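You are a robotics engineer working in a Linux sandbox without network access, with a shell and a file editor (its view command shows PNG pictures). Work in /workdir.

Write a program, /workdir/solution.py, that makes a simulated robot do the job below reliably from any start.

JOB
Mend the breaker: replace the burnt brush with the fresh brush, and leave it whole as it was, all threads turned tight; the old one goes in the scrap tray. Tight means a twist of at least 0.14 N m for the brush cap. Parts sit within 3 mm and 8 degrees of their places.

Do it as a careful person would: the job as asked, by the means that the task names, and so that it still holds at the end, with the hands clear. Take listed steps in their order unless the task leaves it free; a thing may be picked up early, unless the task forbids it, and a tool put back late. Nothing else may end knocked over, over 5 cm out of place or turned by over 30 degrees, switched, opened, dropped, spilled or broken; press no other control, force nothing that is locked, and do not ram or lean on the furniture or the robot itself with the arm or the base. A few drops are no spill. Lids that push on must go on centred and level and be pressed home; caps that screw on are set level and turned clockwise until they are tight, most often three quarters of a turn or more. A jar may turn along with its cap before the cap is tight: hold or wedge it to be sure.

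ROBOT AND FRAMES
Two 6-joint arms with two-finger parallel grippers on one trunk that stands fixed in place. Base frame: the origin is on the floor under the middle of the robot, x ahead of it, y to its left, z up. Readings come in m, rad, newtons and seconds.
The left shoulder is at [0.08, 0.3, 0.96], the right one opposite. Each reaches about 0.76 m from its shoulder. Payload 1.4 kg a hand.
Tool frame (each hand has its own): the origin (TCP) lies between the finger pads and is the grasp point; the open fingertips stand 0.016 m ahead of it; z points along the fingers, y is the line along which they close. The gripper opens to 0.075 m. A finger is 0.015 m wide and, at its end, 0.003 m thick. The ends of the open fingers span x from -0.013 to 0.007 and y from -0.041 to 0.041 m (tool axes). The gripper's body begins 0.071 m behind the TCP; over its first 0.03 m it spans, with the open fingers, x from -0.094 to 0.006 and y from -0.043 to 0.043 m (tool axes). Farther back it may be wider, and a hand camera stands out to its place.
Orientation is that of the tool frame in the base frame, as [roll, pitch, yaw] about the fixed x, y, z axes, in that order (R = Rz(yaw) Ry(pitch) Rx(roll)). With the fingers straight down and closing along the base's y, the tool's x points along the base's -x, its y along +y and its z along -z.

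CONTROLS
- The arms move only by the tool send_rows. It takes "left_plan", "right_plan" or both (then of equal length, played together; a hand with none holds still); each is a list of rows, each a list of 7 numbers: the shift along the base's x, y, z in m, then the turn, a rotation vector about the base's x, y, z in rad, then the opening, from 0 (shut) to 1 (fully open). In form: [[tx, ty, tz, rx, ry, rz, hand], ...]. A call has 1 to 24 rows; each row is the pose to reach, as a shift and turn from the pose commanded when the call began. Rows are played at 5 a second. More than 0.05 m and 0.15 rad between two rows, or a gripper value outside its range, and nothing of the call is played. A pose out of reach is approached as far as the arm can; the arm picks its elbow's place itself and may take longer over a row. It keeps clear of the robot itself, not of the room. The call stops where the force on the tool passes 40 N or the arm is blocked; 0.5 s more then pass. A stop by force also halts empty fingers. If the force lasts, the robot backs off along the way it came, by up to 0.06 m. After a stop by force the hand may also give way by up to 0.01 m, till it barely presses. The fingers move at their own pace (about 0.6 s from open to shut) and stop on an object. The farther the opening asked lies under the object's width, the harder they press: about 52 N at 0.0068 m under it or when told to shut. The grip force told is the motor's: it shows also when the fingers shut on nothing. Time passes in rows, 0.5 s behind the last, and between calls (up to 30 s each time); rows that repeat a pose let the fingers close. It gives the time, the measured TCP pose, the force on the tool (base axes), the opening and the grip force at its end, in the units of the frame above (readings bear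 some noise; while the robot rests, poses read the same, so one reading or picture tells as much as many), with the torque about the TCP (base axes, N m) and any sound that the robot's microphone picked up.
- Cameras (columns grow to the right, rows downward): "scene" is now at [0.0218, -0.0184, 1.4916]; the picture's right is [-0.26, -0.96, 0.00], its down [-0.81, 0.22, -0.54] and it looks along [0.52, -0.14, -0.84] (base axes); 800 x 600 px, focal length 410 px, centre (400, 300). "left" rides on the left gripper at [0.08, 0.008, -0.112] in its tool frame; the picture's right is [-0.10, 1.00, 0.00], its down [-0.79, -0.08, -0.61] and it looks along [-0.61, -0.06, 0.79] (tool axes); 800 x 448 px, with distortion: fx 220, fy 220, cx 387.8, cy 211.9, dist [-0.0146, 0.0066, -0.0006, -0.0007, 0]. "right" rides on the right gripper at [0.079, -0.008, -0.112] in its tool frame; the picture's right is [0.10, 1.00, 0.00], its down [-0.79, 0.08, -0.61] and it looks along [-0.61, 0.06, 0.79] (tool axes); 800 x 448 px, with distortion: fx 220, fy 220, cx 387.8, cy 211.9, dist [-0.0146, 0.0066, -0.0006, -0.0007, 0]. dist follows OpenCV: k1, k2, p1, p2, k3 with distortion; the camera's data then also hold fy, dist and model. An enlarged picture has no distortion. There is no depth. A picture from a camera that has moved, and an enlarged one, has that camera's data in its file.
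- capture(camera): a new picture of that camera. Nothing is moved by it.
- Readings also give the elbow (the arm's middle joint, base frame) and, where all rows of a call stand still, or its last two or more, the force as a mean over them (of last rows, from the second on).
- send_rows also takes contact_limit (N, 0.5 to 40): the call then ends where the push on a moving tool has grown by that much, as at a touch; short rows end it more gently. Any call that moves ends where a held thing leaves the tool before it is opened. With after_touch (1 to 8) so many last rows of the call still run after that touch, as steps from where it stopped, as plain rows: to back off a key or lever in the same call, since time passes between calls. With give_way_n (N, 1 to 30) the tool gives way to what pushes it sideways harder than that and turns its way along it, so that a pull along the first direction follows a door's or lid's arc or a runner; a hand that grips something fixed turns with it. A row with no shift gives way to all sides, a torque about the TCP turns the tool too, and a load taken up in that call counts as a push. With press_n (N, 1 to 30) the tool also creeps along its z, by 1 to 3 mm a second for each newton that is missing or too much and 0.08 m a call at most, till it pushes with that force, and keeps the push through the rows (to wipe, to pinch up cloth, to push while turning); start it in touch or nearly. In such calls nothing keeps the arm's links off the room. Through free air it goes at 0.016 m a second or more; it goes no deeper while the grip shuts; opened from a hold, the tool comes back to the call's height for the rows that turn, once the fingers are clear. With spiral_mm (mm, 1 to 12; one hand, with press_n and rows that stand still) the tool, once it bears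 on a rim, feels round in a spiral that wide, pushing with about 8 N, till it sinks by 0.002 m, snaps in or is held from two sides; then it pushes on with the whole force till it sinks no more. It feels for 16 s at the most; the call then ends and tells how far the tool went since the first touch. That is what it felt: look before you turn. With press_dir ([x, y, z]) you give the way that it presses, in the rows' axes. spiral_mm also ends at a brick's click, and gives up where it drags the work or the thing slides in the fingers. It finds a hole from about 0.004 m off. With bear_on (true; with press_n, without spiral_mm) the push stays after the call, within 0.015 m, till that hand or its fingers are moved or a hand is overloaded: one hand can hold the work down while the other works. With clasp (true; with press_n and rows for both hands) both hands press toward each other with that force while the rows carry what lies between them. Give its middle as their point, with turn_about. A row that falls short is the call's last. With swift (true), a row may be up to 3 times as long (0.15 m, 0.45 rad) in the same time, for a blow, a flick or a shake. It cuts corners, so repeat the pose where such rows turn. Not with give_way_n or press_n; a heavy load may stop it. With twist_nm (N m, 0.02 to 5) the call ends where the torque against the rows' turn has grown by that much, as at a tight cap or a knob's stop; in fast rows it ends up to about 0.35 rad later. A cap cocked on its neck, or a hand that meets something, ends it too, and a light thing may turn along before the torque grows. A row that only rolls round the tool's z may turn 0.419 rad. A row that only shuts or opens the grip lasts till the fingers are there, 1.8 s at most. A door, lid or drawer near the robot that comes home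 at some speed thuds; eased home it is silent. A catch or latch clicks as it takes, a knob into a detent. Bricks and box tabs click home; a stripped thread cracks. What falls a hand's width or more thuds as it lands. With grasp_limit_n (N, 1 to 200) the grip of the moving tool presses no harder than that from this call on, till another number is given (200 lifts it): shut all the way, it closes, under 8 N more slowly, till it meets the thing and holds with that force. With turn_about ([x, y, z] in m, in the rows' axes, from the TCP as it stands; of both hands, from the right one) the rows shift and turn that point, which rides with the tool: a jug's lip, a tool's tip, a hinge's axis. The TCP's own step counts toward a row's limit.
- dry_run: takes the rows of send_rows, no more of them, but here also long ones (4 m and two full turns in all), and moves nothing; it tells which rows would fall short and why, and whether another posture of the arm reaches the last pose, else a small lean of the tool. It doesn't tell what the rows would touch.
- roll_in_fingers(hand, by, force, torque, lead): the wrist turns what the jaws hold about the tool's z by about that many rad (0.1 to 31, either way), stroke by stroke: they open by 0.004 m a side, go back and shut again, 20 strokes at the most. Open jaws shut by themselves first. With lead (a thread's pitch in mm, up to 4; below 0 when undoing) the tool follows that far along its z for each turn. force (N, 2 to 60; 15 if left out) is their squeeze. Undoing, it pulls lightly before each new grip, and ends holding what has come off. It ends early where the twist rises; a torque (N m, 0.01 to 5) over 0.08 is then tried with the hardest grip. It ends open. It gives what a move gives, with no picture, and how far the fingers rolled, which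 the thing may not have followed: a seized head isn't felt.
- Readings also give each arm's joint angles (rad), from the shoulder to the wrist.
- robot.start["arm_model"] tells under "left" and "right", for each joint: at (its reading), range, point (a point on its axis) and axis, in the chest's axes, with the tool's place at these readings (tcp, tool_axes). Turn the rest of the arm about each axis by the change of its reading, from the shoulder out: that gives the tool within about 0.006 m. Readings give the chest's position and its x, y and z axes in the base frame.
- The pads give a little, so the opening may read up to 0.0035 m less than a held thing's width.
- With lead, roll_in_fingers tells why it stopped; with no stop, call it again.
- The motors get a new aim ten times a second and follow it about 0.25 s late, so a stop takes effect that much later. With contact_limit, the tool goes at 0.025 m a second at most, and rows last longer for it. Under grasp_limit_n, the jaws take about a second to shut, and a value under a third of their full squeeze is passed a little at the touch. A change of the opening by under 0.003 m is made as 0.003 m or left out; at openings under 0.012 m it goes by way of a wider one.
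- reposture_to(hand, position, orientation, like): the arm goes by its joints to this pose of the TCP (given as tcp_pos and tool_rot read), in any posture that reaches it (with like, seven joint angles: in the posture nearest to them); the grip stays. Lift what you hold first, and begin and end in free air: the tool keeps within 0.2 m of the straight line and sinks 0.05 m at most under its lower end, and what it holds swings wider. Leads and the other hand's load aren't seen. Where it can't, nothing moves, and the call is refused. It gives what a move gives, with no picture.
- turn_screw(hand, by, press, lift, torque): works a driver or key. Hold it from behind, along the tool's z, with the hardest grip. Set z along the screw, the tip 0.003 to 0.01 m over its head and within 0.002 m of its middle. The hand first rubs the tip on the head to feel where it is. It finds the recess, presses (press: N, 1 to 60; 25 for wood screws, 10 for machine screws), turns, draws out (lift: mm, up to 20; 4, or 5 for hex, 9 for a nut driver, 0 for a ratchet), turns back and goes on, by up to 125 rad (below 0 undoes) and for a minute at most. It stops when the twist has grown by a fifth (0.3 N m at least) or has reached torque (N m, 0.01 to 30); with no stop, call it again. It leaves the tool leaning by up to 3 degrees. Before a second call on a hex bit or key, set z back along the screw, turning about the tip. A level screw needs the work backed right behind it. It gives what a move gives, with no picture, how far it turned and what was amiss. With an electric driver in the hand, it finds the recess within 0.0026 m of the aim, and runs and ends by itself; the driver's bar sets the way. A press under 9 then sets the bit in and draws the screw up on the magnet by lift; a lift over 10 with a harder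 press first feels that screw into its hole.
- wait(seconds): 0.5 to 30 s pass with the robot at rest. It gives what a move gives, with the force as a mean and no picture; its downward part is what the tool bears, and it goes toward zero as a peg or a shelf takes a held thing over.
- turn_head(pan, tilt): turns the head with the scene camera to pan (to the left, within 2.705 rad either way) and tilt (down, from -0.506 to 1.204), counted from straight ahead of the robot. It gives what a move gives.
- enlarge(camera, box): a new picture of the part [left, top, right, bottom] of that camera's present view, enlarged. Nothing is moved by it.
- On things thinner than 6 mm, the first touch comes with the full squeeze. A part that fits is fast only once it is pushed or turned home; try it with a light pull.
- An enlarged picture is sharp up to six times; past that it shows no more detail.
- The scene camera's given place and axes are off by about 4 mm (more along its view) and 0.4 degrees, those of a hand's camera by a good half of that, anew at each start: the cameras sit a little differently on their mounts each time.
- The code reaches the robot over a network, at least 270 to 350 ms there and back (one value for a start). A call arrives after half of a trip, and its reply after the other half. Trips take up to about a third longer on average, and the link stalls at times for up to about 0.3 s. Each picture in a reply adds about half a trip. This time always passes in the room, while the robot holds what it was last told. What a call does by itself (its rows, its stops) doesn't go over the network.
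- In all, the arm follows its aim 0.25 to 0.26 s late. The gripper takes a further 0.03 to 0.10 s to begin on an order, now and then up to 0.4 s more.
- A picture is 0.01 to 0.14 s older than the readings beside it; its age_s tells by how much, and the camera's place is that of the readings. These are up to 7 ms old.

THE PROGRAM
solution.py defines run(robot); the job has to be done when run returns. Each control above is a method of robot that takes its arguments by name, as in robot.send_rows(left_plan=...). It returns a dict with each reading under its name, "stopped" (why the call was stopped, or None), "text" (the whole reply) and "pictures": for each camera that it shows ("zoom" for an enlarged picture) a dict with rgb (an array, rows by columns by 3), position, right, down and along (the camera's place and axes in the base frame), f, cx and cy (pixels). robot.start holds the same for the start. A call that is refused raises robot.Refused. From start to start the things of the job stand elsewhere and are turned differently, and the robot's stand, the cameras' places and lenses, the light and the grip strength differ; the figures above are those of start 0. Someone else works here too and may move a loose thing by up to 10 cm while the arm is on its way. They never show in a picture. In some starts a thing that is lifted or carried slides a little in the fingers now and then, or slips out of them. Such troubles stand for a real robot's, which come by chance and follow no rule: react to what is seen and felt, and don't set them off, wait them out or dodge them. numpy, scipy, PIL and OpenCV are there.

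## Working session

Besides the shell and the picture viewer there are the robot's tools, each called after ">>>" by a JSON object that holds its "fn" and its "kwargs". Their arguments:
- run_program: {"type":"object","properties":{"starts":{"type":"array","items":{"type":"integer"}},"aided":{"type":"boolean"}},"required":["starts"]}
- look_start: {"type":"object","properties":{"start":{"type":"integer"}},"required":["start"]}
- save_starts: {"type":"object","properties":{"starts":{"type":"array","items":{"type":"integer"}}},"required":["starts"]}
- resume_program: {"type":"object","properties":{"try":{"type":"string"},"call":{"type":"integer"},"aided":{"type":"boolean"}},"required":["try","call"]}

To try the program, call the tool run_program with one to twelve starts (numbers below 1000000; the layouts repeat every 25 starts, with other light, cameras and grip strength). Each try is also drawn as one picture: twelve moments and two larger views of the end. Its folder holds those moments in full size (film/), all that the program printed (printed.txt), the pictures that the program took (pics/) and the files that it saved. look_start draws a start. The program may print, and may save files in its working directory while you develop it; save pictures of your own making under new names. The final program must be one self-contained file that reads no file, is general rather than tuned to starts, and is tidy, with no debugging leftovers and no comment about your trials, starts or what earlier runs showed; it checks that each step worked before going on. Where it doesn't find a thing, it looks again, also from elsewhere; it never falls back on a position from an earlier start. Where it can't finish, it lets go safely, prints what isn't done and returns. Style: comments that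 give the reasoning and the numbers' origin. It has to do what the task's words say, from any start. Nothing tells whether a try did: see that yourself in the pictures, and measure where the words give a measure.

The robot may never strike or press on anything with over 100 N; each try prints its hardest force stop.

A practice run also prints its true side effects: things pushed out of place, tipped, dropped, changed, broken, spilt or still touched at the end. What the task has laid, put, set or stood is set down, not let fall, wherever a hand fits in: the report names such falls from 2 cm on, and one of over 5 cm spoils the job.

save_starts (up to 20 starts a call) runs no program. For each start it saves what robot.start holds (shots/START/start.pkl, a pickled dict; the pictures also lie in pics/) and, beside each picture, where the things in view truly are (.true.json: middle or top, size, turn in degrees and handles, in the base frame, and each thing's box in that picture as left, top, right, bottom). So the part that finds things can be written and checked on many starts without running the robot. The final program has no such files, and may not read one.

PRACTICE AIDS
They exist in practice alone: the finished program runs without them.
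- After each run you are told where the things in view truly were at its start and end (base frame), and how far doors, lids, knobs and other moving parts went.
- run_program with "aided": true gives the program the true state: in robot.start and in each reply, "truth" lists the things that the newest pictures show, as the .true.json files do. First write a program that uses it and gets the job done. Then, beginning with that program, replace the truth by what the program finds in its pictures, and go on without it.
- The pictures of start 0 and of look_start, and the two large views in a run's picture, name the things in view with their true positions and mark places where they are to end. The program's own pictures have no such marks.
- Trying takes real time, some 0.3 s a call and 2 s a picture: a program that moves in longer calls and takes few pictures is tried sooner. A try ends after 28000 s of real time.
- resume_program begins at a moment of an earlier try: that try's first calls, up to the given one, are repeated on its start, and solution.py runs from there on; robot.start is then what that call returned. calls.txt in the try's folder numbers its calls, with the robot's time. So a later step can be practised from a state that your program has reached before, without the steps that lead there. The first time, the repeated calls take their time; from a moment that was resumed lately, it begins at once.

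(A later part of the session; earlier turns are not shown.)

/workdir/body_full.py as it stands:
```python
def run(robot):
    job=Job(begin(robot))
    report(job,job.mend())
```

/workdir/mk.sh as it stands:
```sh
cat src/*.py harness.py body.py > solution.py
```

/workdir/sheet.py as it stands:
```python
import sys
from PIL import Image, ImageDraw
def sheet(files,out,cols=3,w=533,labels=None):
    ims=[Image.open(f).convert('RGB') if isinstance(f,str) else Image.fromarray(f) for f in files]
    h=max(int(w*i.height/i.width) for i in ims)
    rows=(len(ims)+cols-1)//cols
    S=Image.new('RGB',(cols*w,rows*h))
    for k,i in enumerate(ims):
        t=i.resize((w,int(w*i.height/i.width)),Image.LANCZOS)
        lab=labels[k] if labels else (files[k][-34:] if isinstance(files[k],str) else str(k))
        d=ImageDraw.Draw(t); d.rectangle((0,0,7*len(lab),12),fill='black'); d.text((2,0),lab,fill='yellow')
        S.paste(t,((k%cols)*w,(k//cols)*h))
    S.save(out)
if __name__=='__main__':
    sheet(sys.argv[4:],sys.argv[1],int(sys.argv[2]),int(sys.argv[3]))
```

```bash
cd /workdir && cat src/f*.py
```

```text
# ---------------------------------------------------------------- the table as a whole

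HEAD_FAULT = spread(4, 4, 5, 0.4, 0.4, 0.4)     # as the robot's description gives it


class Overview:
    """A camera's picture laid flat on the table, with its colours taken against the mat's.

    fault is the nudge from the camera's given pose to its true one.
    """
    CELL, CORNER, CELLS = 0.0025, np.array([0.15, -0.5]), (240, 440)

    def __init__(self, robot, camera, fault):
        self.robot, self.camera, self.fault = robot, camera, fault
        self.view = View(robot.capture(camera=camera)['pictures'][camera])
        self.xy = self.CORNER + self.CELL * np.moveaxis(np.indices(self.CELLS), 0, -1)
        self.mat = np.zeros(2)
        tint = self.tint(0.0)[:120]
        green = (tint[..., 0] < -0.06) & (tint[..., 0] > -0.27) & (tint[..., 1] < -0.05)
        if green.sum() < 500:
            raise Trouble('the green mat is not in view')
        self.mat = np.median(tint[green], axis=0)
        mat = np.pad(cv2.medianBlur(self.mask('mat', 0.0).astype(np.uint8), 5), 1)
        self.bare = cv2.distanceTransform(mat, cv2.DIST_L2, 5)[1:-1, 1:-1] * self.CELL

    @property
    def eye(self):
        return nudged(self.view.read, self.fault)

    def flat(self, height):
        """The log colours of what stands that high over each cell; nan outside the picture."""
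        uv = self.view.project(apply(inv(self.eye), np.dstack([self.xy, np.full(self.CELLS, TABLE + height)])))
        return np.where(((uv > 0) & (uv < self.view.size)).all(2)[..., None], sample(self.view.log, uv), np.nan)

    def tint(self, height):
        """log(R/G) and log(B/G), less the mat's."""
        log = self.flat(height)
        return log[..., [0, 2]] - log[..., [1]] - self.mat

    def mask(self, colour, height):
        """Against the mat grey reads (0.15, 0.12), teal (-0.2, 0.13), wood (0.33, -0.14), red over 0.3."""
        r, b = np.moveaxis(self.tint(height), -1, 0)
        return {'mat': (abs(r) < 0.09) & (abs(b) < 0.075),
                'teal': (r < -0.07) & (b > 0.05),
                'wood': (r > 0.1) & (b < 0.02) & (r - b > 0.16),
                'grey': (r > 0.06) & (r < 0.26) & (b > 0.055) & (b < 0.3),
                'red': (r > 0.14) & (b > -0.02) & (b < 0.3)}[colour]

    def patches(self, mask, length, width, most=4):
        """The best poses of a rectangle that the mask fills, with none of it round about."""
        n = int((length / 2 + 0.035) / self.CELL)
        grid = self.CELL * np.moveaxis(np.indices((2 * n + 1,) * 2) - n, 0, -1)
        yaws = np.arange(0, 180, 10) * DEG if length > width else [0.0]
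        scores = []
        for yaw in yaws:
            out = (abs(grid @ rot(UP * yaw)[:2, :2]) - [length / 2, width / 2]).max(2)
            inside, ring = out <= 0, (out > 0.004) & (out < 0.016)
            scores.append(cv2.filter2D(mask.astype(np.float32), -1, inside / inside.sum() - ring / ring.sum()))
        best, which, found = np.max(scores, 0), np.argmax(scores, 0), []
        for _ in range(most):
            cell = np.unravel_index(best.argmax(), best.shape)
            if best[cell] > 0.15:
                found.append(upright([*self.xy[cell], TABLE], yaws[which[cell]]))
            best[np.linalg.norm(self.xy - self.xy[cell], axis=2) < max(width, 0.03)] = -1
        return found

    def close_up(self, point, times):
        corners = self.view.window(apply(inv(self.view.read), point), times)
        return View(self.robot.enlarge(camera=self.camera, box=corners)['pictures']['zoom'])

    def fit(self, view, shape, T, sigma, camera_sigma=0.0, front=()):
        """The share of the outline that fits near T, the pose, and the camera's fault."""
        hiders = [part for thing in front for part in placed(thing.T, hiding(thing.shape))]

        def model(x):
            return [placed(inv(nudged(view.read, self.fault + x[6:])), hiders + placed(nudged(T, x), shape))]

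        fit = Fit([view], model, np.r_[sigma, camera_sigma * np.ones(6)] + 1e-7)
        pixels_per_mm = view.f * MM / norm(T[:3, 3] - view.read[:3, 3])
        fit.search(pixels_per_mm * np.array([12, 8, 5.5, 4, 3]), tries=400).refine()
        return Match(fit.share * (fit.count > 15), nudged(T, fit.x), self.fault + fit.x[6:])


Match = namedtuple('Match', 'share T fault')


def best_of(matches):
    return max(matches, key=lambda match: match.share, default=Match(0.0, None, None))


class Bench:
    """What stands where on the table."""
    # The plate that carries the arms, as it shows in the head camera's picture.
    PLATE = Thing('robot', [(box([-0.3, 0.16], [-0.4, 0.4], [0.7, 0.865]), None)], T=np.eye(4))

    def __init__(self, robot):
        self.robot = robot
        self.motor = Thing('motor', MOTOR, 'teal')
        self.block = Thing('block', BLOCK, 'wood')
        self.tray = Thing('scrap tray', TRAY, 'grey')
        # The grips keep the fingertips 3 mm or more over whatever the part sits in.
        self.cover = Part('cover', COVER, 'red', COVER_SEAT, 0.019, [0.0505])
        self.cap = Part('cap', CAP, 'grey', CAP_SEAT, 0.015, [0.0335])
        self.burnt = Part('burnt brush', brush('glossy'), 'grey', BRUSH_SEAT, 0.042, [0.0165, 0.0097])
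        self.fresh = Part('fresh brush', brush('brass'), 'grey', BRUSH_SEAT, 0.042, [0.0165, 0.0097])
        self.things = [self.motor, self.block, self.tray, self.cover, self.cap, self.burnt, self.fresh]
        self.top = self.untouched = None        # the head's latest overview, and its first

    def seat(self, part):
        return raised(self.motor.T, part.seat)

    @property
    def broadside(self):
        """The heading square to the motor, away from the robot: it shows the motor best."""
        return wrap(yaw_of(self.motor.T) + np.pi / 2, np.pi)

    def beyond(self, P):
        """How far points lie behind the motor's axis."""
        return (P - self.motor.point()) @ rot(UP * self.broadside)[:, 0]

    def is_on_motor(self, part):
        return not part.lost and norm((part.point() - self.motor.point())[:2]) < 0.008

    def is_scrapped(self):
        return not self.burnt.lost and self.tray.distance(self.burnt.point(0.02)) < MM

    def showing(self, thing, T, eye):
        """The parts of a thing's shape that show when it stands at T."""
        if not isinstance(thing, Part):
            return thing.shape
        sunk = 0.0
        for socket, mouth in ((self.motor, MOUTH), (self.block, self.block.height)):
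            if not thing.is_round and norm((T[:3, 3] - socket.point())[:2]) < 0.005 and tilt_of(T) < 0.2:
                sunk = TABLE + mouth - T[2, 3]
        return facing(above(thing.shape, sunk) if sunk > 0.005 else thing.shape, apply(inv(T), eye[:3, 3]))

    # -- finding

    def find_motor(self):
        top, shape = self.top, placed(pose(UP * COVER_SEAT), COVER[:1]) + MOTOR[2:]
        for T in top.patches(top.mask('teal', 0.065), 0.17, 0.09):
            view = top.close_up(T[:3, 3] + UP * 0.06, 3.5)
            # The teal housing's middle lies 45 mm behind the holder, one way or the other.
            ways = [T @ upright([0, 0, 0], flip) @ pose([0.045, 0, 0]) for flip in (0, np.pi)]
            match = best_of(top.fit(view, shape, way, spread(8, 8, 0, 0, 0, 6), HEAD_FAULT) for way in ways)
            if match.share > 0.6:
                self.motor.T, self.motor.lost, top.fault, self.untouched = match.T, False, match.fault, top
                for part in (self.cover, self.cap, self.burnt):
                    part.T, part.lost = self.seat(part), False
                return True
        return False

    def align(self):
        """Corrects the head camera's pose by the motor, which stays where it was found."""
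        top, motor = self.top, self.motor
        front = [t for t in self.things if t is not motor and t.point()[0] < motor.point()[0] + 0.02]
        match = top.fit(top.close_up(motor.point(0.06), 3.0), MOTOR[2:], motor.T, np.zeros(6), HEAD_FAULT, front)
        if match.share > 0.6:
            top.fault = match.fault
        return match.share > 0.6

    def doubt(self, T, shift, turn):
        """How far a thing may be off T: a fallen part may lean on something, one on the motor be cocked."""
        if not stands(T):
            return spread(shift, shift, 3, 4, 4, turn)
        if T[2, 3] > TABLE + 0.05:
            return spread(1, 1, 3, 3, 3, 2)
        return spread(shift, shift, 0, 0, 0, turn)

    def match(self, top, thing, guesses, shift, turn):
        """The best fit of a thing's outline near some poses at one place."""
        view = top.close_up(apply(guesses[0], UP * thing.height / 2), 5.0)
        believed, thing.T = thing.T, guesses[0]
        order = nearest_first(self.things, self.motor, top.eye)
        thing.T, front = believed, order[:order.index(thing)]
        return best_of(top.fit(view, self.showing(thing, T, top.eye), T, self.doubt(T, shift, turn), front=front)
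                       for T in guesses)

    def guesses(self, top, thing):
        """For each place at which a thing may be, a list of poses."""
        size = (thing.high.max(0) - thing.low.min(0))[:2].round(3)
        places = top.patches(top.mask(thing.colour, 0.6 * thing.height), *size)
        if not isinstance(thing, Part):
            # The block and the tray are so near square that either way round is tried.
            return [[T, T @ upright([0, 0, 0], np.pi / 2)] for T in places]
        seats = [self.seat(thing)] + [raised(self.block.T, BLOCK_SEAT)] * (thing is self.fresh)
        changed = abs(top.flat(size[1] / 2) - self.untouched.flat(size[1] / 2)).max(2) > 0.15
        points = []
        for T in top.patches(changed, thing.height, size[0], 6) + places:
            taken = [t.point(t.height / 2) for t in self.things if isinstance(t, Part) and t is not thing]
            if all(norm((T[:3, 3] - point)[:2]) > 0.02 for point in points + taken):
                points.append(T[:3, 3])
        points.sort(key=lambda point: norm(point - thing.point()))
        return [[T] for T in seats] + [[thing.resting(point, R) for R in thing.attitudes()] for point in points]

    def find(self, top, thing):
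        """Finds a thing where it was, or else wherever and however it has come to rest."""
        best = best_of([])
        if not thing.lost:
            best = self.match(top, thing, [thing.T], 4, 5)
        if best.share < 0.6:
            for guesses in self.guesses(top, thing):
                best = best_of([best, self.match(top, thing, guesses, 6, 12)])
                if best.share > 0.9:
                    break
        print('   find', top.camera, thing.name, thing.lost, round(best.share, 2), versus(thing, best.T))
        if best.share > 0.6:
            thing.T, thing.lost = best.T, False
        return best.share > 0.6

    def survey(self, wanted):
        """Looks the table over, from further head poses if need be. Returns what it did not find."""
        for pan, tilt in ((0.1, 1.1), (0.45, 1.0), (-0.3, 1.0)):
            self.robot.turn_head(pan=pan, tilt=tilt)
            self.top = Overview(self.robot, 'scene', self.top.fault if self.top else np.zeros(6))
            if self.align() if self.untouched else self.find_motor():
                wanted = [t for t in wanted if not (self.is_on_motor(t) or self.find(self.top, t))]
                if not wanted:
                    break
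        if not self.untouched:
            raise Trouble('the motor is not in view')
        return wanted

    # -- room

    def room(self, P, but=()):
        """How near the points P come to anything known on the table, or to the robot."""
        return min(t.distance(P) for t in self.things + [self.PLATE] if t not in but)

    def bare(self, P):
        """How far the mat is bare round the places under the points P."""
        cells = np.round((P[:, :2] - self.top.CORNER) / self.top.CELL).astype(int)
        return self.top.bare[tuple(np.clip(cells, 0, np.array(self.top.CELLS) - 1).T)].min(initial=1.0)

    def free_spots(self, part):
        """Places to park a part at, the nearest to the holder first.

        All are on the robot's side of the motor, away from the leaflet that stands behind it.
        """
        xy = self.top.xy[::6, ::6][self.top.bare[::6, ::6] >= 0.04]
        spots = sorted(np.c_[xy, np.full(len(xy), TABLE)], key=lambda spot: norm(spot - self.motor.point()))
        spots = (spot for spot in spots if self.beyond(spot) < 0 and self.room(spot, [part]) > 0.055)
        return list(islice(spots, 40))
```

```bash
cd /workdir && cat src/g*.py
```

```text
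# ---------------------------------------------------------------- planning and single moves

LEANS = np.arange(10, 46, 5) * DEG      # leaning outward buys the reach that these arms lack
TURNS = np.array(sorted(range(-110, 111, 10), key=abs)) * DEG
HOVER = 0.05                            # lifts each part clear of the one that it sits on
CLUTTER = 0.034                         # free moves pass over the red parts tray, wherever it stands
CLEAR = 0.014                           # room kept round the hand in free moves
NEAR, FAR = (16, 11, 8, 5), (32, 22, 15, 10, 7, 5)      # search widths in pixels
ON_TABLE = spread(5, 5, 0.4, 0.3, 0.3, 5)
FALLEN = spread(5, 5, 2, 3, 3, 5)
ON_MOTOR = spread(0.5, 0.5, 1, 0.3, 0.3, 3)
IN_HAND = spread(1.2, 0.5, 1.2, 0.7, 4, 1)      # between the jaws a part can slide and swing


class NoPlan(Trouble):
    """Neither arm has the reach and room for something."""


def upright_lean(hold):
    """The tool's lean at which a part that is held like this stands upright."""
    return np.arctan2(-hold[0, 2], -hold[2, 2])


class Hands:
    """Looks, grips, carries and sets down, with one arm at a time."""

    def __init__(self, robot):
        self.bench = Bench(robot)
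        self.arms = [Arm(robot, side) for side in ('left', 'right')]
        self.arm = self.arms[0]         # the working arm

    @property
    def load(self):
        return self.arm.held

    # -- looking

    def look(self, loose=None, at=None):
        """Corrects the working arm's pose and the loose things' by a picture; False if none fits."""
        arm, bench = self.arm, self.bench
        if at is None:
            at = apply(arm.T, UP * 0.02)
            toward = bench.motor.point(0.06) - at
            at = at + toward * min(0.5, 0.05 / norm(toward))
        for _ in range(2):
            view, sights = arm.picture(at), []
            # Each attempt allows for more: the arm being off, then the things.
            for widths, shaken, wider in (((), 0, 1), (NEAR, 0, 1), (FAR, 4, 1), (FAR, 1, 3)):
                doubts = {thing: sigma * wider for thing, sigma in (loose or {}).items()}
                sights.append(Sight(arm, view, bench, doubts, shaken))
                sights[-1].fit.search(widths).refine()
                if sights[-1].quality() > 0.78:
                    break
            best = sights[int(np.argmax([s.quality() - 0.03 * k for k, s in enumerate(sights)]))]
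            if best.quality() > 0.6:
                best.accept()
                return True
        return False

    def see(self, thing):
        """Finds a thing near where it is believed to be."""
        bench, on_motor = self.bench, self.bench.is_on_motor(thing)
        doubt = ON_MOTOR if on_motor else ON_TABLE if stands(thing.T) else FALLEN
        with_block = [bench.block] * (bench.block.distance(thing.point()) < MM)
        if not self.look({thing: doubt, **dict.fromkeys(with_block, ON_TABLE)}):
            thing.lost = not on_motor
            raise Trouble(f'the {thing.name} is not seen where it should be')

    def see_held(self):
        return self.look({self.load: IN_HAND})

    def lookout(self, turn, forward, side=0.0):
        """Goes high over the motor, with the hand turned that far from broadside."""
        arm, bench = self.arm, self.bench
        heading = bench.broadside - arm.sign * turn
        point = bench.motor.point(0.21) + rot(UP * heading) @ [forward, side, 0]
        goals = [pose(point, tool_axes(heading, lean)) for lean in LEANS]
        self.travel(next(filter(arm.reaches, goals), goals[-1]))

    def get_bearings(self):
        """An arm's first looks at the motor: its readings are still degrees off."""
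        arm, bench = self.arm, self.bench
        fingers_found = False
        for turn, side in ((15, 0.0), (35, 0.03), (-5, -0.03), (15, 0.06)):
            self.lookout(turn * DEG, -0.06, side)
            fingers_found = fingers_found or arm.find_fingers()
            view = arm.picture()
            for seed in range(3):
                sight = Sight(arm, view, bench, {})
                sight.fit.search(NEAR + (4,), seed=seed).refine()
                if fingers_found and sight.quality() > 0.62:
                    sight.accept()
                    if self.look(at=bench.motor.point(0.1)):
                        arm.knows_itself = True
                        return
        raise Trouble(f'the {arm.side} camera does not make out the motor')

    def look_round(self):
        """Looks where all loose things are now, since someone else works here too.

        What the head does not find, the hands' cameras seek from both ends of the motor.
        """
        bench = self.bench
        for arm in sorted(self.arms, key=lambda arm: arm is self.arm):
            self.rest(arm)
        settled = [self.load] + [bench.block] * (not bench.block.lost) + [bench.burnt] * bench.is_scrapped()
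        missing = bench.survey([thing for thing in bench.things if thing not in settled])
        for arm in self.arms:
            if any(thing.lost for thing in missing) and not self.load:
                self.use(arm)
                self.lookout(60 * DEG, -0.12)
                self.look(at=bench.motor.point(0.1))
                top = Overview(arm.robot, arm.side, gap(arm.read @ arm.given_mount, arm.eye))
                missing = [thing for thing in missing if not bench.find(top, thing)]

    # -- planning

    def grip_pose(self, part, T, heading, lean):
        # A brush that lies is pinched near its upper side, or the fingertips would meet the table.
        over = 0.0 if part.is_round or stands(T) else 0.006
        return pose(apply(T, UP * part.grip) + UP * over, tool_axes(heading, lean)) @ pose(UP * -PADS)

    def works(self, arm, part, T, G, ease):
        """Whether the arm reaches the grip G on the part at T, with room for the hand."""
        bench, hand = self.bench, hand_points(part.gape)
        points, is_body = apply(G, hand), hand[:, 2] < -0.05
        # The fingers may come as near as they must to what the part sits in or on.
        seats = [t for t in bench.things if t.distance(apply(T, UP * part.grip * (not stands(T)))) < 0.007]
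        # Low down and far behind the motor stand things of unknown shape, so the mat must show there.
        unknown = is_body & (points[:, 2] < TABLE + CLUTTER) | (bench.beyond(points) > 0.125)
        return (min(points[is_body, 2].min() - TABLE, bench.bare(points[unknown])) > CLEAR * ease
                and min(bench.room(points, seats + [part]), bench.room(points[is_body], [part])) > CLEAR * ease
                and arm.reaches(raised(G, 0.03), ease) and arm.reaches(G) and arm.reaches(raised(G, HOVER + 0.01)))

    def grips(self, arm, part, T, lean, ease, any_way=False):
        """The grips that work on the part at T; on a standing one, the nearest to broadside first."""
        broadside = self.bench.broadside
        if abs(T[2, 2]) < 0.7:
            along = np.arctan2(T[1, 2], T[0, 2])
            ways = [(along + np.pi, lean), (along, -lean), (along, lean)]
        elif part.is_round or any_way:
            ways = [(broadside + turn, lean) for turn in TURNS]
        else:
            ways = [(wrap(yaw_of(T) + np.pi / 2 - broadside, np.pi) + broadside, lean)]
        poses = (self.grip_pose(part, T, *way) for way in ways)
        return (G for G in poses if self.works(arm, part, T, G, ease))

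    def grip(self, part, T=None, any_way=False):
        """A wish for plan: a grip on the part where it is, or at T."""
        T = part.T if T is None else T
        return lambda arm, lean, ease: next(self.grips(arm, part, T, lean, ease, any_way), None)

    def parking(self, part, tilt=0.0):
        """A wish for plan: a grip on the part, and the grip and its pose at a free place, at that tilt."""
        bench, hand, spots = self.bench, hand_points(part.gape), self.bench.free_spots(part)

        def wish(arm, lean, ease):
            for first in [arm.T] if self.load else islice(self.grips(arm, part, part.T, lean, ease), 2):
                hold = inv(first) @ part.T
                then = upright_lean(hold) - np.sign(upright_lean(hold)) * tilt
                ways = [tool_axes(bench.broadside + turn, then) @ hold[:3, :3] for turn in TURNS]
                # A lying part is stood up most easily when its top points toward the robot.
                ways.sort(key=lambda R: round(R[0, 2]))
                for spot, R in product(spots if abs(then) < 60 * DEG else [], ways):
                    T = part.resting(spot, R)
                    G = T @ inv(hold)
                    points = apply(G, hand)
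                    if (bench.bare(points[points[:, 2] < TABLE + 0.045]) > 0.008 * ease
                            and self.works(arm, part, T, G, ease)):
                        return first, G, T
        return wish

    def plan(self, task, *wishes):
        """Takes the arm and the least lean at which all wishes are met, and returns their answers.

        A part keeps its lean from grip to release. A change of arms counts as ten degrees.
        """
        if self.load:
            pairs = [(self.arm, upright_lean(self.arm.hold))]
        else:
            pairs = sorted(((arm, lean) for lean in LEANS for arm in self.arms),
                           key=lambda pair: pair[1] + 10.1 * DEG * (pair[0] is not self.arm))
        for ease, (arm, lean) in product((1.0, 0.6, 0.3), pairs):
            answers = list(takewhile(lambda a: a is not None, (wish(arm, lean, ease) for wish in wishes)))
            if len(answers) == len(wishes):
                print('plan', task, arm.side, round(lean / DEG), ease)
                is_sure = arm.knows_itself      # till then its reach may be misjudged by 2 cm
                self.use(arm)
                return answers if is_sure else self.plan(task, *wishes)
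        raise NoPlan(f'no arm has the reach and room to {task}')

    def fetch(self, part, wish, taking=None):
        """Gets a part into a hand that can then meet the wish, and returns the wish's answer.

        A part that has fallen over, or stands awkwardly, is first set down better elsewhere.
        """
        task = f'move the {part.name}'
        for _ in range(5):
            if part.lost:
                raise Trouble(f'the {part.name} is not in view')
            with suppress(NoPlan):
                if self.load:
                    return self.plan(task, wish)[0]
                if stands(part.T):
                    answer, G = self.plan(task, wish, taking or self.grip(part))
                    self.pick(part, G)
                    return answer
            self.put_aside(part)
            self.look_round()
        raise NoPlan(f'no arm has the reach and room to {task}')

    # -- moving

    def rest(self, arm):
        """Draws a hand up and aside, out of the other's way and the head camera's view."""
        self.arm = arm
        goal = pose([0.32, arm.sign * 0.43, 0.99], tool_axes(arm.sign * 10 * DEG, 15 * DEG))
        if stride(gap(arm.T, goal)) > 0.02:
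            self.travel(goal)

    def use(self, arm):
        if arm is not self.arm:
            self.rest(self.arm)
            self.arm = arm
        if not arm.knows_itself:
            self.get_bearings()

    def travel(self, goal):
        """Goes to goal by the lowest way that keeps the hand and its load clear: up, across, down."""
        arm = self.arm
        points = hand_points(arm.width)
        if arm.held:
            points = np.r_[points, apply(arm.hold, arm.held.corners)]
        ignored = [t for t in self.bench.things if t is arm.held or isinstance(t, Part) and t.lost]

        def room(T):
            P = apply(T, points)
            return min(self.bench.room(P, ignored), P[:, 2].min() - TABLE - CLUTTER)

        def column(T, q):
            for lift in np.arange(0, 0.17, 0.02):
                q, miss = arm.joints_for(raised(T, lift), q)
                if miss > 2 * MM or lift and arm.ease(q) < 0.2:
                    return
                yield lift, q

        starts = list(column(arm.T, arm.q)) or [(0.0, arm.q)]
        ways = sorted(product(starts, column(goal, arm.chain.home)), key=lambda way: way[0][0] + way[1][0])
        best, enough = (-np.inf, 0, None), min(CLEAR, room(goal) - 0.002)
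        for (lift, start), (_, end) in ways:
            least = min(map(room, arm.arc(start, end)))
            if least > best[0]:
                best = least, lift, end
            if least > enough:
                break
        least, lift, end = best
        if least < 0.004:
            raise Trouble(f'no free way for the {arm.side} arm')
        if lift:
            arm.move(raised(arm.T, lift))
        arm.swing(end)
        if norm(gap(arm.T, goal)[:3]) > 0.008:
            arm.move(goal)

    # -- gripping and letting go

    def close_in(self, part, G):
        """Brings the open jaws round a part, looking on the way down."""
        arm, before = self.arm, part.T
        arm.opening = part.gape
        self.travel(raised(G, HOVER))
        for height, within in ((part.top() - part.point(part.grip)[2] + 0.014, 3 * MM), (0.0, 1.5 * MM)):
            self.see(part)
            shift = part.point(part.grip) - apply(before, UP * part.grip)
            turn = gap(before, part.T)[5] * (not (part.is_round and stands(before)))
            arm.settle(raised(nudged(G, np.r_[shift, UP * turn]), height), within)

    def pinch(self, part, force):
        self.arm.jaws(0.0, force)
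        if not part.fills(self.arm.width):
            raise Trouble(f'the {part.name} is not between the jaws, which stand at {self.arm.width / MM:.0f} mm')

    def pick(self, part, G):
        """Grips a part and draws it straight up out of its place."""
        arm = self.arm
        self.close_in(part, G)
        self.pinch(part, part.squeeze)
        start, hold = arm.T, inv(arm.T) @ part.T
        # The jaws have pulled it to their middle.
        arm.held, arm.hold = part, pose([0, -apply(hold, UP * part.grip)[1], 0]) @ hold
        arm.follow(line(start, raised(start, 0.036), 0.004), free=False)
        if arm.T[2, 3] < start[2, 3] + 0.02:
            arm.follow([start], free=False)
            self.let_go(part)
            raise Trouble(f'the {part.name} does not come away')

    def let_go(self, part):
        self.arm.held = None
        self.arm.jaws(part.gape)

    def over(self, G, T):
        """The tool pose nearest to G that puts the held part at T, or at a pose that looks the same."""
        spin = yaw_of(inv(T) @ G @ self.arm.hold)
        if not self.load.is_round:
            spin -= wrap(spin, np.pi)
        return T @ upright([0, 0, 0], spin) @ inv(self.arm.hold)

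    def lower(self, G, T, height):
        """Lowers the held part to that height over T or to a touch; returns the height reached.

        Friction alone can read as a touch, so it goes on for as long as that gains anything.
        """
        arm, last = self.arm, np.inf
        while last - arm.held.point()[2] > 1.5 * MM:
            last = arm.held.point()[2]
            if not arm.follow(line(arm.T, raised(self.over(G, T), height), 0.004), free=False, contact_limit=6):
                break
        return arm.held.point()[2] - T[2, 3]

    def centre(self, G, T, height, within):
        """Brings the held part's foot over T; each step lands a millimetre or so off, by chance."""
        arm = self.arm
        for _ in range(8):
            arm.move(raised(self.over(G, T), height))
            if norm((arm.held.point() - T[:3, 3])[:2]) < within:
                break

    def fit_on(self, G, clear, rim, within):
        """Lowers the held part into or onto its seat, till it rests that near to it and centred.

        Above the height clear it may move freely; at the height rim the tight fit begins.
        """
        arm, part, T = self.arm, self.load, self.bench.seat(self.load)
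        # A little toward the shoulder its foot shows against the bright housing.
        beside = pose(0.022 * T[:3, 0] * np.sign(T[:3, 0] @ (arm.chain.points[0] - T[:3, 3])))
        for _ in range(6):
            self.travel(beside @ raised(self.over(G, T), HOVER))
            if not self.see_held():
                break
            arm.move(raised(self.over(G, T), HOVER - 0.005))
            self.centre(G, T, clear + 0.005, 1.5 * MM)
            if clear > rim:
                self.lower(G, T, rim + 0.005)
            self.see_held()
            self.centre(G, T, rim + 0.004, 1.0 * MM)
            height = self.lower(G, T, -0.002)
            print('   lowered', 1000 * (part.point() - T[:3, 3]), arm.force)
            if height < within and norm((part.point() - T[:3, 3])[:2]) < 2 * MM:
                return
            arm.follow(line(arm.T, raised(self.over(G, T), HOVER), 0.005), free=False)
        self.put_aside(part)
        raise Trouble(f'the {part.name} does not go into its place from this grip')

    def set_down(self, G, T):
        """Sets the held part down at T from above, feeling its way."""
        arm, part = self.arm, self.load
        seen = self.see_held()
        arm.move(raised(self.over(G, T), HOVER - 0.005))
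        if self.lower(G, T, -0.005) > 0.005 and seen:
            arm.follow(line(arm.T, raised(self.over(G, T), HOVER), 0.01), free=False)
            raise Trouble(f'the {part.name} meets something on the way down')
        self.let_go(part)
        part.T = pose([*part.point()[:2], T[2, 3]], T[:3, :3])
        # Let go unseen or at a slant, it comes to rest in a way that has to be looked at.
        part.lost = not seen or tilt_of(T) > 5 * DEG
        arm.move(raised(arm.T, HOVER))

    def put_aside(self, part):
        """Sets a part down at a free place, as nearly upright as one grip allows.

        Near the table the hand can tip a part by about 90 degrees; a round one rights itself
        from a slant. One that stands on its head takes two goes.
        """
        slant = 15 * DEG * part.is_round
        for tilt in sorted({0.0, slant, np.pi / 2, np.pi / 2 + slant}):
            with suppress(NoPlan):
                (first, G, T), = self.plan(f'set the {part.name} down', self.parking(part, tilt))
                if not self.load:
                    self.pick(part, first)
                self.travel(raised(self.over(G, T), HOVER))
                return self.set_down(G, T)
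        raise NoPlan(f'no arm has the reach and room to move the {part.name}')

    def back_off(self):
        """After a mishap: takes the strain off, opens an empty hand and lifts it clear."""
        arm = self.arm
        arm.play([arm.q], free=False)
        if not arm.held:
            arm.jaws(min(JAWS, max(arm.opening, arm.width + 0.016)))
        lifts = takewhile(lambda T: arm.reaches(T, 0.1), line(arm.T, raised(arm.T, HOVER), 0.008))
        arm.follow(list(lifts))
```

```bash
cd /workdir && cat src/h*.py src/z*.py harness.py off.py dev.py ed.py
```

```text
# ---------------------------------------------------------------- the job

CAP_RISE, PITCH = 0.005, 0.0017     # the cap rises that far over its three turns of thread


class Job(Hands):
    """Each step goes by where the parts are, so that it can be taken up again after a mishap."""

    def is_fitted(self, part):
        return part is not self.load and self.bench.is_on_motor(part)

    # -- turning the cap

    def sweep(self, arm, lean, ease):
        """A wish for plan: the lean and the headings, up to 120 degrees, for turning the cap."""
        cap, T = self.bench.cap, self.bench.seat(self.bench.cap)
        best, run = [], []
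        for heading in self.bench.broadside + DEG * np.arange(-80, 81, 10):
            works = self.works(arm, cap, T, self.grip_pose(cap, T, heading, lean), ease)
            run = run + [heading] if works else []
            best = max(best, run, key=len)
        best = best[max(len(best) - 13, 0) // 2:][:13]
        return (lean, best[0], best[-1]) if len(best) > 9 * ease else None

    @property
    def rise(self):
        return np.clip(self.bench.cap.point()[2] - TABLE - CAP_SEAT, 0, CAP_RISE)

    def turn(self, lean, start, end, lift=0.0, step=6 * DEG):
        """Tool poses that turn the cap about its own axis."""
        cap = self.bench.cap
        headings = np.linspace(start, end, int(np.ceil(abs(end - start) / step - 1e-6)) + 1)
        return [self.grip_pose(cap, raised(self.bench.seat(cap), self.rise + lift), h, lean) for h in headings]

    def follow_thread(self, angle):
        cap = self.bench.cap
        cap.T = raised(self.bench.seat(cap), self.rise + PITCH * angle / (2 * np.pi))

    def regrip(self, lean, start, end, force, looking):
        """Lets the cap go at one heading and takes it again at another."""
        arm, cap = self.arm, self.bench.cap
        self.let_go(cap)
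        if looking:
            self.look({cap: ON_MOTOR})
        arm.follow(self.turn(lean, start, end, step=7 * DEG))
        if looking:
            self.look({cap: ON_MOTOR})
        G = self.turn(lean, end, end)[0]
        if norm(gap(arm.T, G)[:3]) > 2.5 * MM:
            arm.settle(G, 2.5 * MM)
        self.pinch(cap, force)

    def is_tight(self, lean, now, middle):
        """Turns on by 30 degrees, twice, till the fingers slip on the cap.

        A running cap reads under 0.1 N m, the wrist's friction of 0.05 included; so a reading of
        0.24 is well over the 0.14 asked for. A light squeeze slips before the thread can strip.
        """
        arm, force, proofs = self.arm, 20, 0
        while proofs < 2 and force < 40:
            self.regrip(lean, now, middle + 15 * DEG, force, looking=True)
            now = middle - 15 * DEG
            poses = self.turn(lean, middle + 15 * DEG, now, -0.003, 2 * DEG)
            arm.follow(poses[1:] + poses[-1:] * 3, free=False)
            print('twist', force, round(arm.torque[2], 2))
            if arm.torque[2] < 0.14:
                break
            proofs, force = (proofs + 1, force) if arm.torque[2] > 0.24 else (proofs, force + 4)
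        return proofs == 2

    # -- the steps

    def take_the_cover_off(self):
        cover = self.bench.cover
        if self.load or self.is_fitted(cover):
            self.put_aside(cover)

    def unscrew_the_cap(self):
        cap = self.bench.cap
        if self.is_fitted(cap):
            (lean, first, last), _ = self.plan('unscrew the cap', self.sweep, self.parking(cap))
            arm, start = self.arm, (first + last) / 2
            self.close_in(cap, self.turn(lean, start, start)[0])
            self.pinch(cap, cap.squeeze)
            for stroke in range(int(30 / (last - first))):
                hold = inv(arm.T) @ cap.T
                self.follow_thread(last - start)
                poses = self.turn(lean, start, last)
                arm.follow(poses[1:], free=False)
                # A light pull, about 7 N, tells whether the thread still holds.
                arm.follow(line(poses[-1], raised(poses[-1], 0.014), 0.004), free=False)
                if (arm.T @ hold)[2, 3] > TABLE + CAP_SEAT + CAP_RISE + 0.005:
                    arm.held, arm.hold = cap, hold
                    arm.move(raised(poses[-1], 0.035), 0.008)
                    break
                arm.follow(poses[-1:], free=False)
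                self.regrip(lean, last, first, cap.squeeze, looking=stroke % 4 == 0)
                start = first
            else:
                raise Trouble('the cap does not come off')
        if self.load:
            self.put_aside(cap)

    def scrap_the_burnt_brush(self):
        burnt, tray = self.bench.burnt, self.bench.tray
        if not self.load and self.bench.is_scrapped():
            return
        if tray.lost:
            raise Trouble('the scrap tray is not in view')
        G = self.fetch(burnt, self.grip(burnt, raised(tray.T, TRAY_FLOOR), any_way=True))
        yaw = yaw_of(G @ self.arm.hold)
        self.travel(raised(self.over(G, upright(tray.point(TRAY_FLOOR), yaw)), HOVER))
        self.see(tray)
        self.set_down(G, upright(tray.point(TRAY_FLOOR), yaw))

    def fit_the_fresh_brush(self):
        fresh, depth = self.bench.fresh, MOUTH - BRUSH_SEAT
        T = self.bench.seat(fresh)
        self.fit_on(self.fetch(fresh, self.grip(fresh, T)), depth, depth, 0.005)
        self.let_go(fresh)
        fresh.T = T
        self.arm.move(raised(self.arm.T, 0.03))
        self.see(fresh)
        if fresh.point()[2] > T[2, 3] + 0.002:
            raise Trouble('the fresh brush is not down in its slot')

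    def screw_the_cap_on(self):
        cap, T = self.bench.cap, self.bench.seat(self.bench.cap)
        if self.is_fitted(cap):
            (lean, last, first), = self.plan('screw the cap on', self.sweep)
            self.close_in(cap, self.turn(lean, (first + last) / 2, first)[0])
        else:
            lean, last, first = self.fetch(cap, self.sweep)
            self.fit_on(self.grip_pose(cap, T, (first + last) / 2, lean), 0.026, MOUTH - CAP_SEAT, CAP_RISE + 0.003)
            self.let_go(cap)
            cap.T = raised(T, CAP_RISE)
        arm = self.arm
        now = middle = (first + last) / 2
        for stroke in range(int(30 / (first - last))):
            self.regrip(lean, now, first, 20, looking=stroke % 4 == 0)
            # Aiming 3 mm low keeps a push of about 2 N on the thread.
            stopped = arm.follow(self.turn(lean, first, last, -0.003)[1:], free=False, twist_nm=0.2)
            now = first + gap(self.grip_pose(cap, T, first, lean), arm.T)[5]
            self.follow_thread(now - first)
            show(arm, f'stroke {stroke}')
            if stopped or arm.torque[2] > 0.2:
                if self.is_tight(lean, now, middle):
                    break
                now = middle - 15 * DEG
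        else:
            raise Trouble('the cap does not come tight')
        arm.play([arm.q], free=False)
        self.let_go(cap)
        arm.move(raised(arm.T, 0.035))
        self.see(cap)
        if self.rise > 0.0015:
            self.unscrew_the_cap()
            raise Trouble('the cap came tight before it was down')

    def press_the_cover_on(self):
        cover, T = self.bench.cover, self.bench.seat(self.bench.cover)

        def as_it_was(arm, lean, ease):
            """A grip that works on the motor too gives the cover its old turn back."""
            return next((G for G in self.grips(arm, cover, cover.T, lean, ease)
                         if ease < 0.5 or self.works(arm, cover, T, T @ inv(cover.T) @ G, ease)), None)

        G = self.fetch(cover, self.grip(cover, T), as_it_was)
        arm = self.arm
        if self.works(arm, cover, T, T @ inv(arm.hold), 0.3):
            G = T @ inv(arm.hold)
        arm.snapped = False
        self.fit_on(G, 0.036, CAP_SEAT - COVER_SEAT, 0.007)
        # The soft arm pushes with about 0.4 N for each millimetre that its aim lies below it.
        home, depth = self.over(G, T), 0.0
        while not arm.snapped and depth < 0.075:
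            depth += 0.008
            arm.follow(line(raised(home, 0.008 - depth), raised(home, -depth), 0.002), free=False)
            print('press', depth, 1000 * (cover.point() - T[:3, 3]), arm.force)
        arm.follow(line(raised(home, -depth), home, 0.01), free=False)
        if not arm.snapped:
            raise Trouble('the cover does not snap home')
        self.let_go(cover)
        cover.T = T
        arm.move(raised(arm.T, HOVER))
        self.see(cover)

    # -- the whole

    def attempt(self, step):
        """Does a step, taking it up again after a mishap. Returns the last trouble if it fails."""
        trouble = None
        for _ in range(5):
            try:
                if trouble:
                    self.back_off()
                self.look_round()
                return step()
            except (Trouble, self.bench.robot.Refused) as error:
                trouble = error
                print(f'TROUBLE {step_name(step)}: {trouble}')
        return trouble

    def clear_off(self):
        """Leaves the hands empty and away from the work."""
        if self.load:
            self.put_aside(self.load)
            self.rest(self.arm)

    def mend(self):
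        """Returns the steps that are not done."""
        steps = [self.take_the_cover_off, self.unscrew_the_cap, self.scrap_the_burnt_brush,
                 self.fit_the_fresh_brush, self.screw_the_cap_on, self.press_the_cover_on]
        undone = []
        for k, step in enumerate(steps):
            if self.attempt(step):
                undone.append(step)
                self.attempt(self.clear_off)
                # Once the burnt brush is out of the slot, the breaker can be mended without scrapping it.
                if step != self.scrap_the_burnt_brush or self.load or self.is_fitted(self.bench.burnt):
                    return undone + steps[k + 1:]
        self.attempt(self.clear_off)
        return undone


def step_name(step):
    return step.__name__.replace('_', ' ')


def run(robot):
    undone = Job(robot).mend()
    if undone:
        print('Not done:', ', '.join(map(step_name, undone)))
    else:
        print('Done: fresh brush in, cap tight, cover home, burnt brush in the scrap tray.')


# ======== dev harness
import pickle, sys, json, traceback, time
np.set_printoptions(precision=1, suppress=True, linewidth=200)
say = print
def print(*a, **k):
    if SPY and hasattr(SPY.r, 'capture'):
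        with open('log.txt', 'a') as f: say(*a, file=f)
    else: say(*a)
class Spy:
    def __init__(s, robot, n0=0):
        s.r = robot; s.start = robot.start; s.Refused = robot.Refused; s.n = n0; s.truth = {}; s.clock = 0; s.note(robot.start); s.verbose = False
    def note(s, r):
        for t in r.get('truth', []) or []:
            o = s.truth.get(t['name'])
            if o and 'centre' in t and t['name'] in ('brush leaflet', 'red tray', 'scrap tray') and norm(np.subtract(o['centre'], t['centre'])) > 0.003: print(f'   [{s.n}] MOVED', t['name'], o['n'], o['centre'], t['centre'])
            s.truth[t['name']] = dict(t, n=s.n)
        s.clock = r.get('clock', s.clock)
    def __getattr__(s, name):
        if name.startswith('__'): raise AttributeError(name)
        f = getattr(s.r, name)
        def call(**kw):
            r = f(**kw); s.n += 1; s.note(r)
            extra = [l for l in r['text'].split('\n') if l.startswith(('stopped', 'heard')) or 'reach' in l or 'spiral' in l or 'press' in l]
            if extra: print(f'   [{s.n}] NOTE', extra)
            return r
        return call
SPY = None
def draw(fit, k=0):
    v = fit.views[k]; img = v.rgb.astype(np.uint8).copy()
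    if hasattr(fit, 'lines') and fit.count:
        o = fit.lines[k]; uv = o.pixels(fit.model(fit.x)[k]); a = sum(len(l.a) for l in fit.lines[:k])
        for p, g in zip(uv, fit.good[a:]): cv2.circle(img, tuple(((p - .5) * 16).astype(int)), 16, (0, 255, 0) if g else (255, 0, 255), -1, cv2.LINE_AA, 4)
    return img
def keep(fit, tag): cv2.imwrite(f'fit_{SPY.n:04d}_{tag}.jpg', draw(fit)[..., ::-1], [cv2.IMWRITE_JPEG_QUALITY, 88])
TN = {'cover': 'brush cover', 'cap': 'brush cap', 'burnt brush': 'burnt brush', 'fresh brush': 'fresh brush', 'scrap tray': 'scrap tray'}
OFF = np.zeros(3)
def versus(t, T=None):
    tr = SPY.truth.get(TN.get(t.name)); T = t.T if T is None else T
    if not tr or tr['n'] < SPY.n - 3: return f'{1000 * T[:3, 3]} tilt {tilt_of(T) / DEG:.0f}'
    return f' vs truth {1000 * (apply(T, UP * t.height / 2) - OFF - tr["centre"])} tilt {tilt_of(T) / DEG:.1f}/{tr["tilt"]} yaw {yaw_of(T) / DEG:.0f}/{tr["yaw"]}'
_accept = Sight.accept
def tallies(s): return ' '.join(f'{t.name}:{s.tally(t)[0]}/{s.tally(t)[1]:.2f}' for t in [s.motor] + list(s.loose))
LAST = []
def accept(s):
    keep(s.fit, 'ok'); T0 = s.arm.T; P0 = {t: t.T for t in s.loose}; k = LAST.index(s); _accept(s); d = gap(T0, s.arm.T)
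    print(f'   [{SPY.n}] look {s.arm.side} q={s.quality():.2f} try {k}/{len(LAST)} d={1000 * d[:3]}{d[3:] / DEG}', tallies(s), *[f'| {t.name} moved {1000 * gap(P0[t], t.T)[:3]}{gap(P0[t], t.T)[3:] / DEG}' + versus(t) for t in s.loose]); LAST.clear()
Sight.accept = accept
_look = Hands.look
def look(s, *a, **k):
    LAST.clear(); ok = _look(s, *a, **k)
    if not ok: print(f'   [{SPY.n}] LOOK FAILED', [tallies(x) for x in LAST]); keep(max(LAST, key=Sight.quality).fit, 'bad')
    return ok
Hands.look = look
def show(arm, tag=''):
    T = arm.T; h = np.arctan2(-T[0, 1], T[1, 1]); l = np.arctan2(T[:3, 2] @ [np.cos(h), np.sin(h), 0], -T[2, 2])
    print(f'[{SPY.n}] {tag} t={SPY.clock:.0f} {arm.side} p={1000 * T[:3, 3]} head {h / DEG:.1f} lean {l / DEG:.1f} F={arm.force} T={np.round(arm.torque * 100)} w={1000 * arm.width:.1f} lag={arm.lag / DEG}')
def swap(job, robot):
    for o in [job.bench, job.bench.top, job.bench.untouched] + job.arms: o.robot = robot
def checkpoint(job, name):
    swap(job, None)
    pickle.dump((SPY.n, OFF, flat(job)), open(f'ck_{name}.pkl', 'wb')); swap(job, SPY); print(f'=== checkpoint {name} at call {SPY.n} t={SPY.clock:.0f}')
import io
class _P(pickle.Pickler):
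    def persistent_id(s, o): return o.__name__ if isinstance(o, type) and globals().get(o.__name__) is o and o.__module__ == Thing.__module__ else None
class _U(pickle.Unpickler):
    def persistent_load(s, n): return globals()[n]
def flat(o): f = io.BytesIO(); _P(f, 2).dump(o); return f.getvalue()
def restore(robot, path):
    global SPY, OFF
    n, OFF, blob = pickle.load(open('/workdir/runs/' + path, 'rb')); job = _U(io.BytesIO(blob)).load(); SPY = Spy(robot, n); swap(job, SPY)
    freshen(job.bench.things); return job
def begin(robot):
    global SPY
    SPY = Spy(robot); return SPY
def offset(b):
    global OFF
    if 'brush cover' in SPY.truth: OFF = b.cover.point(0.02) - SPY.truth['brush cover']['centre']
    print('survey offset', 1000 * OFF, 'yaw', yaw_of(b.motor.T) / DEG, 'fault', 1000 * b.top.fault[:3], b.top.fault[3:] / DEG)
LOOKS = set()
_init = Sight.__init__
import copy
def init(s, arm, view, bench, loose, *more):
    LAST.append(s)
    if SPY and hasattr(SPY.r, 'capture') and SPY.n not in LOOKS:
        LOOKS.add(SPY.n); r, l = arm.robot, arm.lens; arm.robot = arm.lens = None; b = copy.copy(bench); b.robot = b.top = b.untouched = None
        open(f'look_{SPY.n:04d}.pkl', 'wb').write(flat((arm, b, loose, OFF, {k: t for k, t in SPY.truth.items() if t['n'] == SPY.n}))); arm.robot, arm.lens = r, l
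    _init(s, arm, view, bench, loose, *more)
Sight.__init__ = init
def freshen(things):
    new = {t.name: t for t in Bench(None).things}
    for t in things:
        T, lost = t.T, t.lost; t.__dict__.update(new[t.name].__dict__); t.T, t.lost = T, lost
_fm = Bench.find_motor
def fm(b):
    r = _fm(b)
    if r: offset(b)
    return r
Bench.find_motor = fm
_fit = Overview.fit
FITS = []
_refine = Fit.refine
def refine(s, *a): FITS[:] = [s]; return _refine(s, *a)
Fit.refine = refine
ALL = []
def ofit(s, *a, **k):
    m = _fit(s, *a, **k); ALL.append((m.share, FITS[0])); return m
Overview.fit = ofit
_find = Bench.find
def find(b, top, t):
    ALL.clear(); lost = t.lost; t0 = time.process_time(); r = _find(b, top, t)
    if len(ALL) > 2 or not r:
        print('      shares', [round(a, 2) for a in sorted([a for a, _ in ALL])[::-1][:5]], len(ALL), f'{time.process_time() - t0:.0f}s')
        if ALL: keep(max(ALL, key=lambda a: a[0])[1], 'find')
    if not r: print('NOT FOUND', t.name, top.camera)
    return r
Bench.find = find
_attempt = Job.attempt
def attempt(job, step):
    r = _attempt(job, step)
    if job.bench.untouched and step.__name__ != 'clear_off' and not r: checkpoint(job, step.__name__)
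    return r
Job.attempt = attempt
def report(job, undone):
    say('UNDONE' if undone else 'ALL DONE', [s.__name__ for s in undone], SPY.n, SPY.clock)
    say(*[l for l in open('log.txt') if any(k in l for k in ('TROUBLE', 'MOVED', 'NOT FOUND', 'thud', 'DROP'))][:8], end='')
# offline access to checkpoints
from dev import *
import io
def boot():
    g=sys._getframe(1).f_globals
    exec(''.join(open(f).read() for f in sorted(glob.glob('/workdir/src/*.py')))+open('/workdir/harness.py').read(),g)
    class R: start={}; Refused=Exception
    g['ck']=lambda p: g['restore'](R(),p)
def looks(d): return [int(f[-8:-4]) for f in sorted(glob.glob(f'/workdir/runs/{d}/look_*.pkl'))]
def getlook(g,d,n):
    arm,bench,loose,off,truth=g['_U'](open(f'/workdir/runs/{d}/look_{n:04d}.pkl','rb')).load(); g['freshen'](bench.things); arm.update()
    return arm,g['View'](pic(picfile(d,n))),bench,loose,off,truth
import json, pickle, glob, sys, os, time
from PIL import Image
from sheet import sheet
def load(*names):
    g=sys._getframe(1).f_globals
    exec(''.join(open(f).read() for f in sorted(glob.glob('/workdir/src/*.py')) if not names or os.path.basename(f)[0] in names),g)
def pic(f):
    import numpy as np
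    j=json.load(open(f[:-4]+'.json')); j['rgb']=np.array(Image.open(f).convert('RGB')); return j
def draw(fit,k=0,crop=None,up=1):
    import numpy as np, cv2
    v=fit.views[k]; img=v.rgb.astype(np.uint8).copy()
    if up!=1: img=cv2.resize(img,None,fx=up,fy=up,interpolation=cv2.INTER_CUBIC)
    if not hasattr(fit,'lines'): return img
    o=fit.lines[k]; uv=o.pixels(fit.model(fit.x)[k]); a=sum(len(l.a) for l in fit.lines[:k])
    for p,g in zip(uv,fit.good[a:]): cv2.circle(img,tuple(((p*up-.5)*16).astype(int)),16,(0,255,0) if g else (255,0,255),-1,cv2.LINE_AA,4)
    return img
def picfile(d,n):
    calls=[int(l.split()[0]) for l in open(f'/workdir/runs/{d}/calls.txt') if l.split()[3] in ('capture','enlarge')]
    fs=sorted((f for f in glob.glob(f'/workdir/runs/{d}/pics/*.png') if not os.path.basename(f).startswith('000')),key=lambda f:int(os.path.basename(f).split('_')[0]))
    return fs[len(fs)-len(calls)+calls.index(n)]
def sub(f,a,b):
    s=open(f).read(); assert s.count(a)==1,(f,s.count(a),a); open(f,'w').write(s.replace(a,b))
def cut(f,a,b,new):
    s=open(f).read(); i=s.index(a); j=s.index(b,i) if b else len(s); open(f,'w').write(s[:i]+new+s[j:])
```

```bash
cd /workdir && cp body_full.py body.py && sh mk.sh && python -c "import ast;ast.parse(open('solution.py').read())" && ls runs | tail -8 && df -h /workdir | tail -1
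```

```text
035_start200
035_start208
035_start212
036_start107
037_start301
037_start304
037_start309
037_start313
/dev/vda        252G   19G   63G  24% /
```

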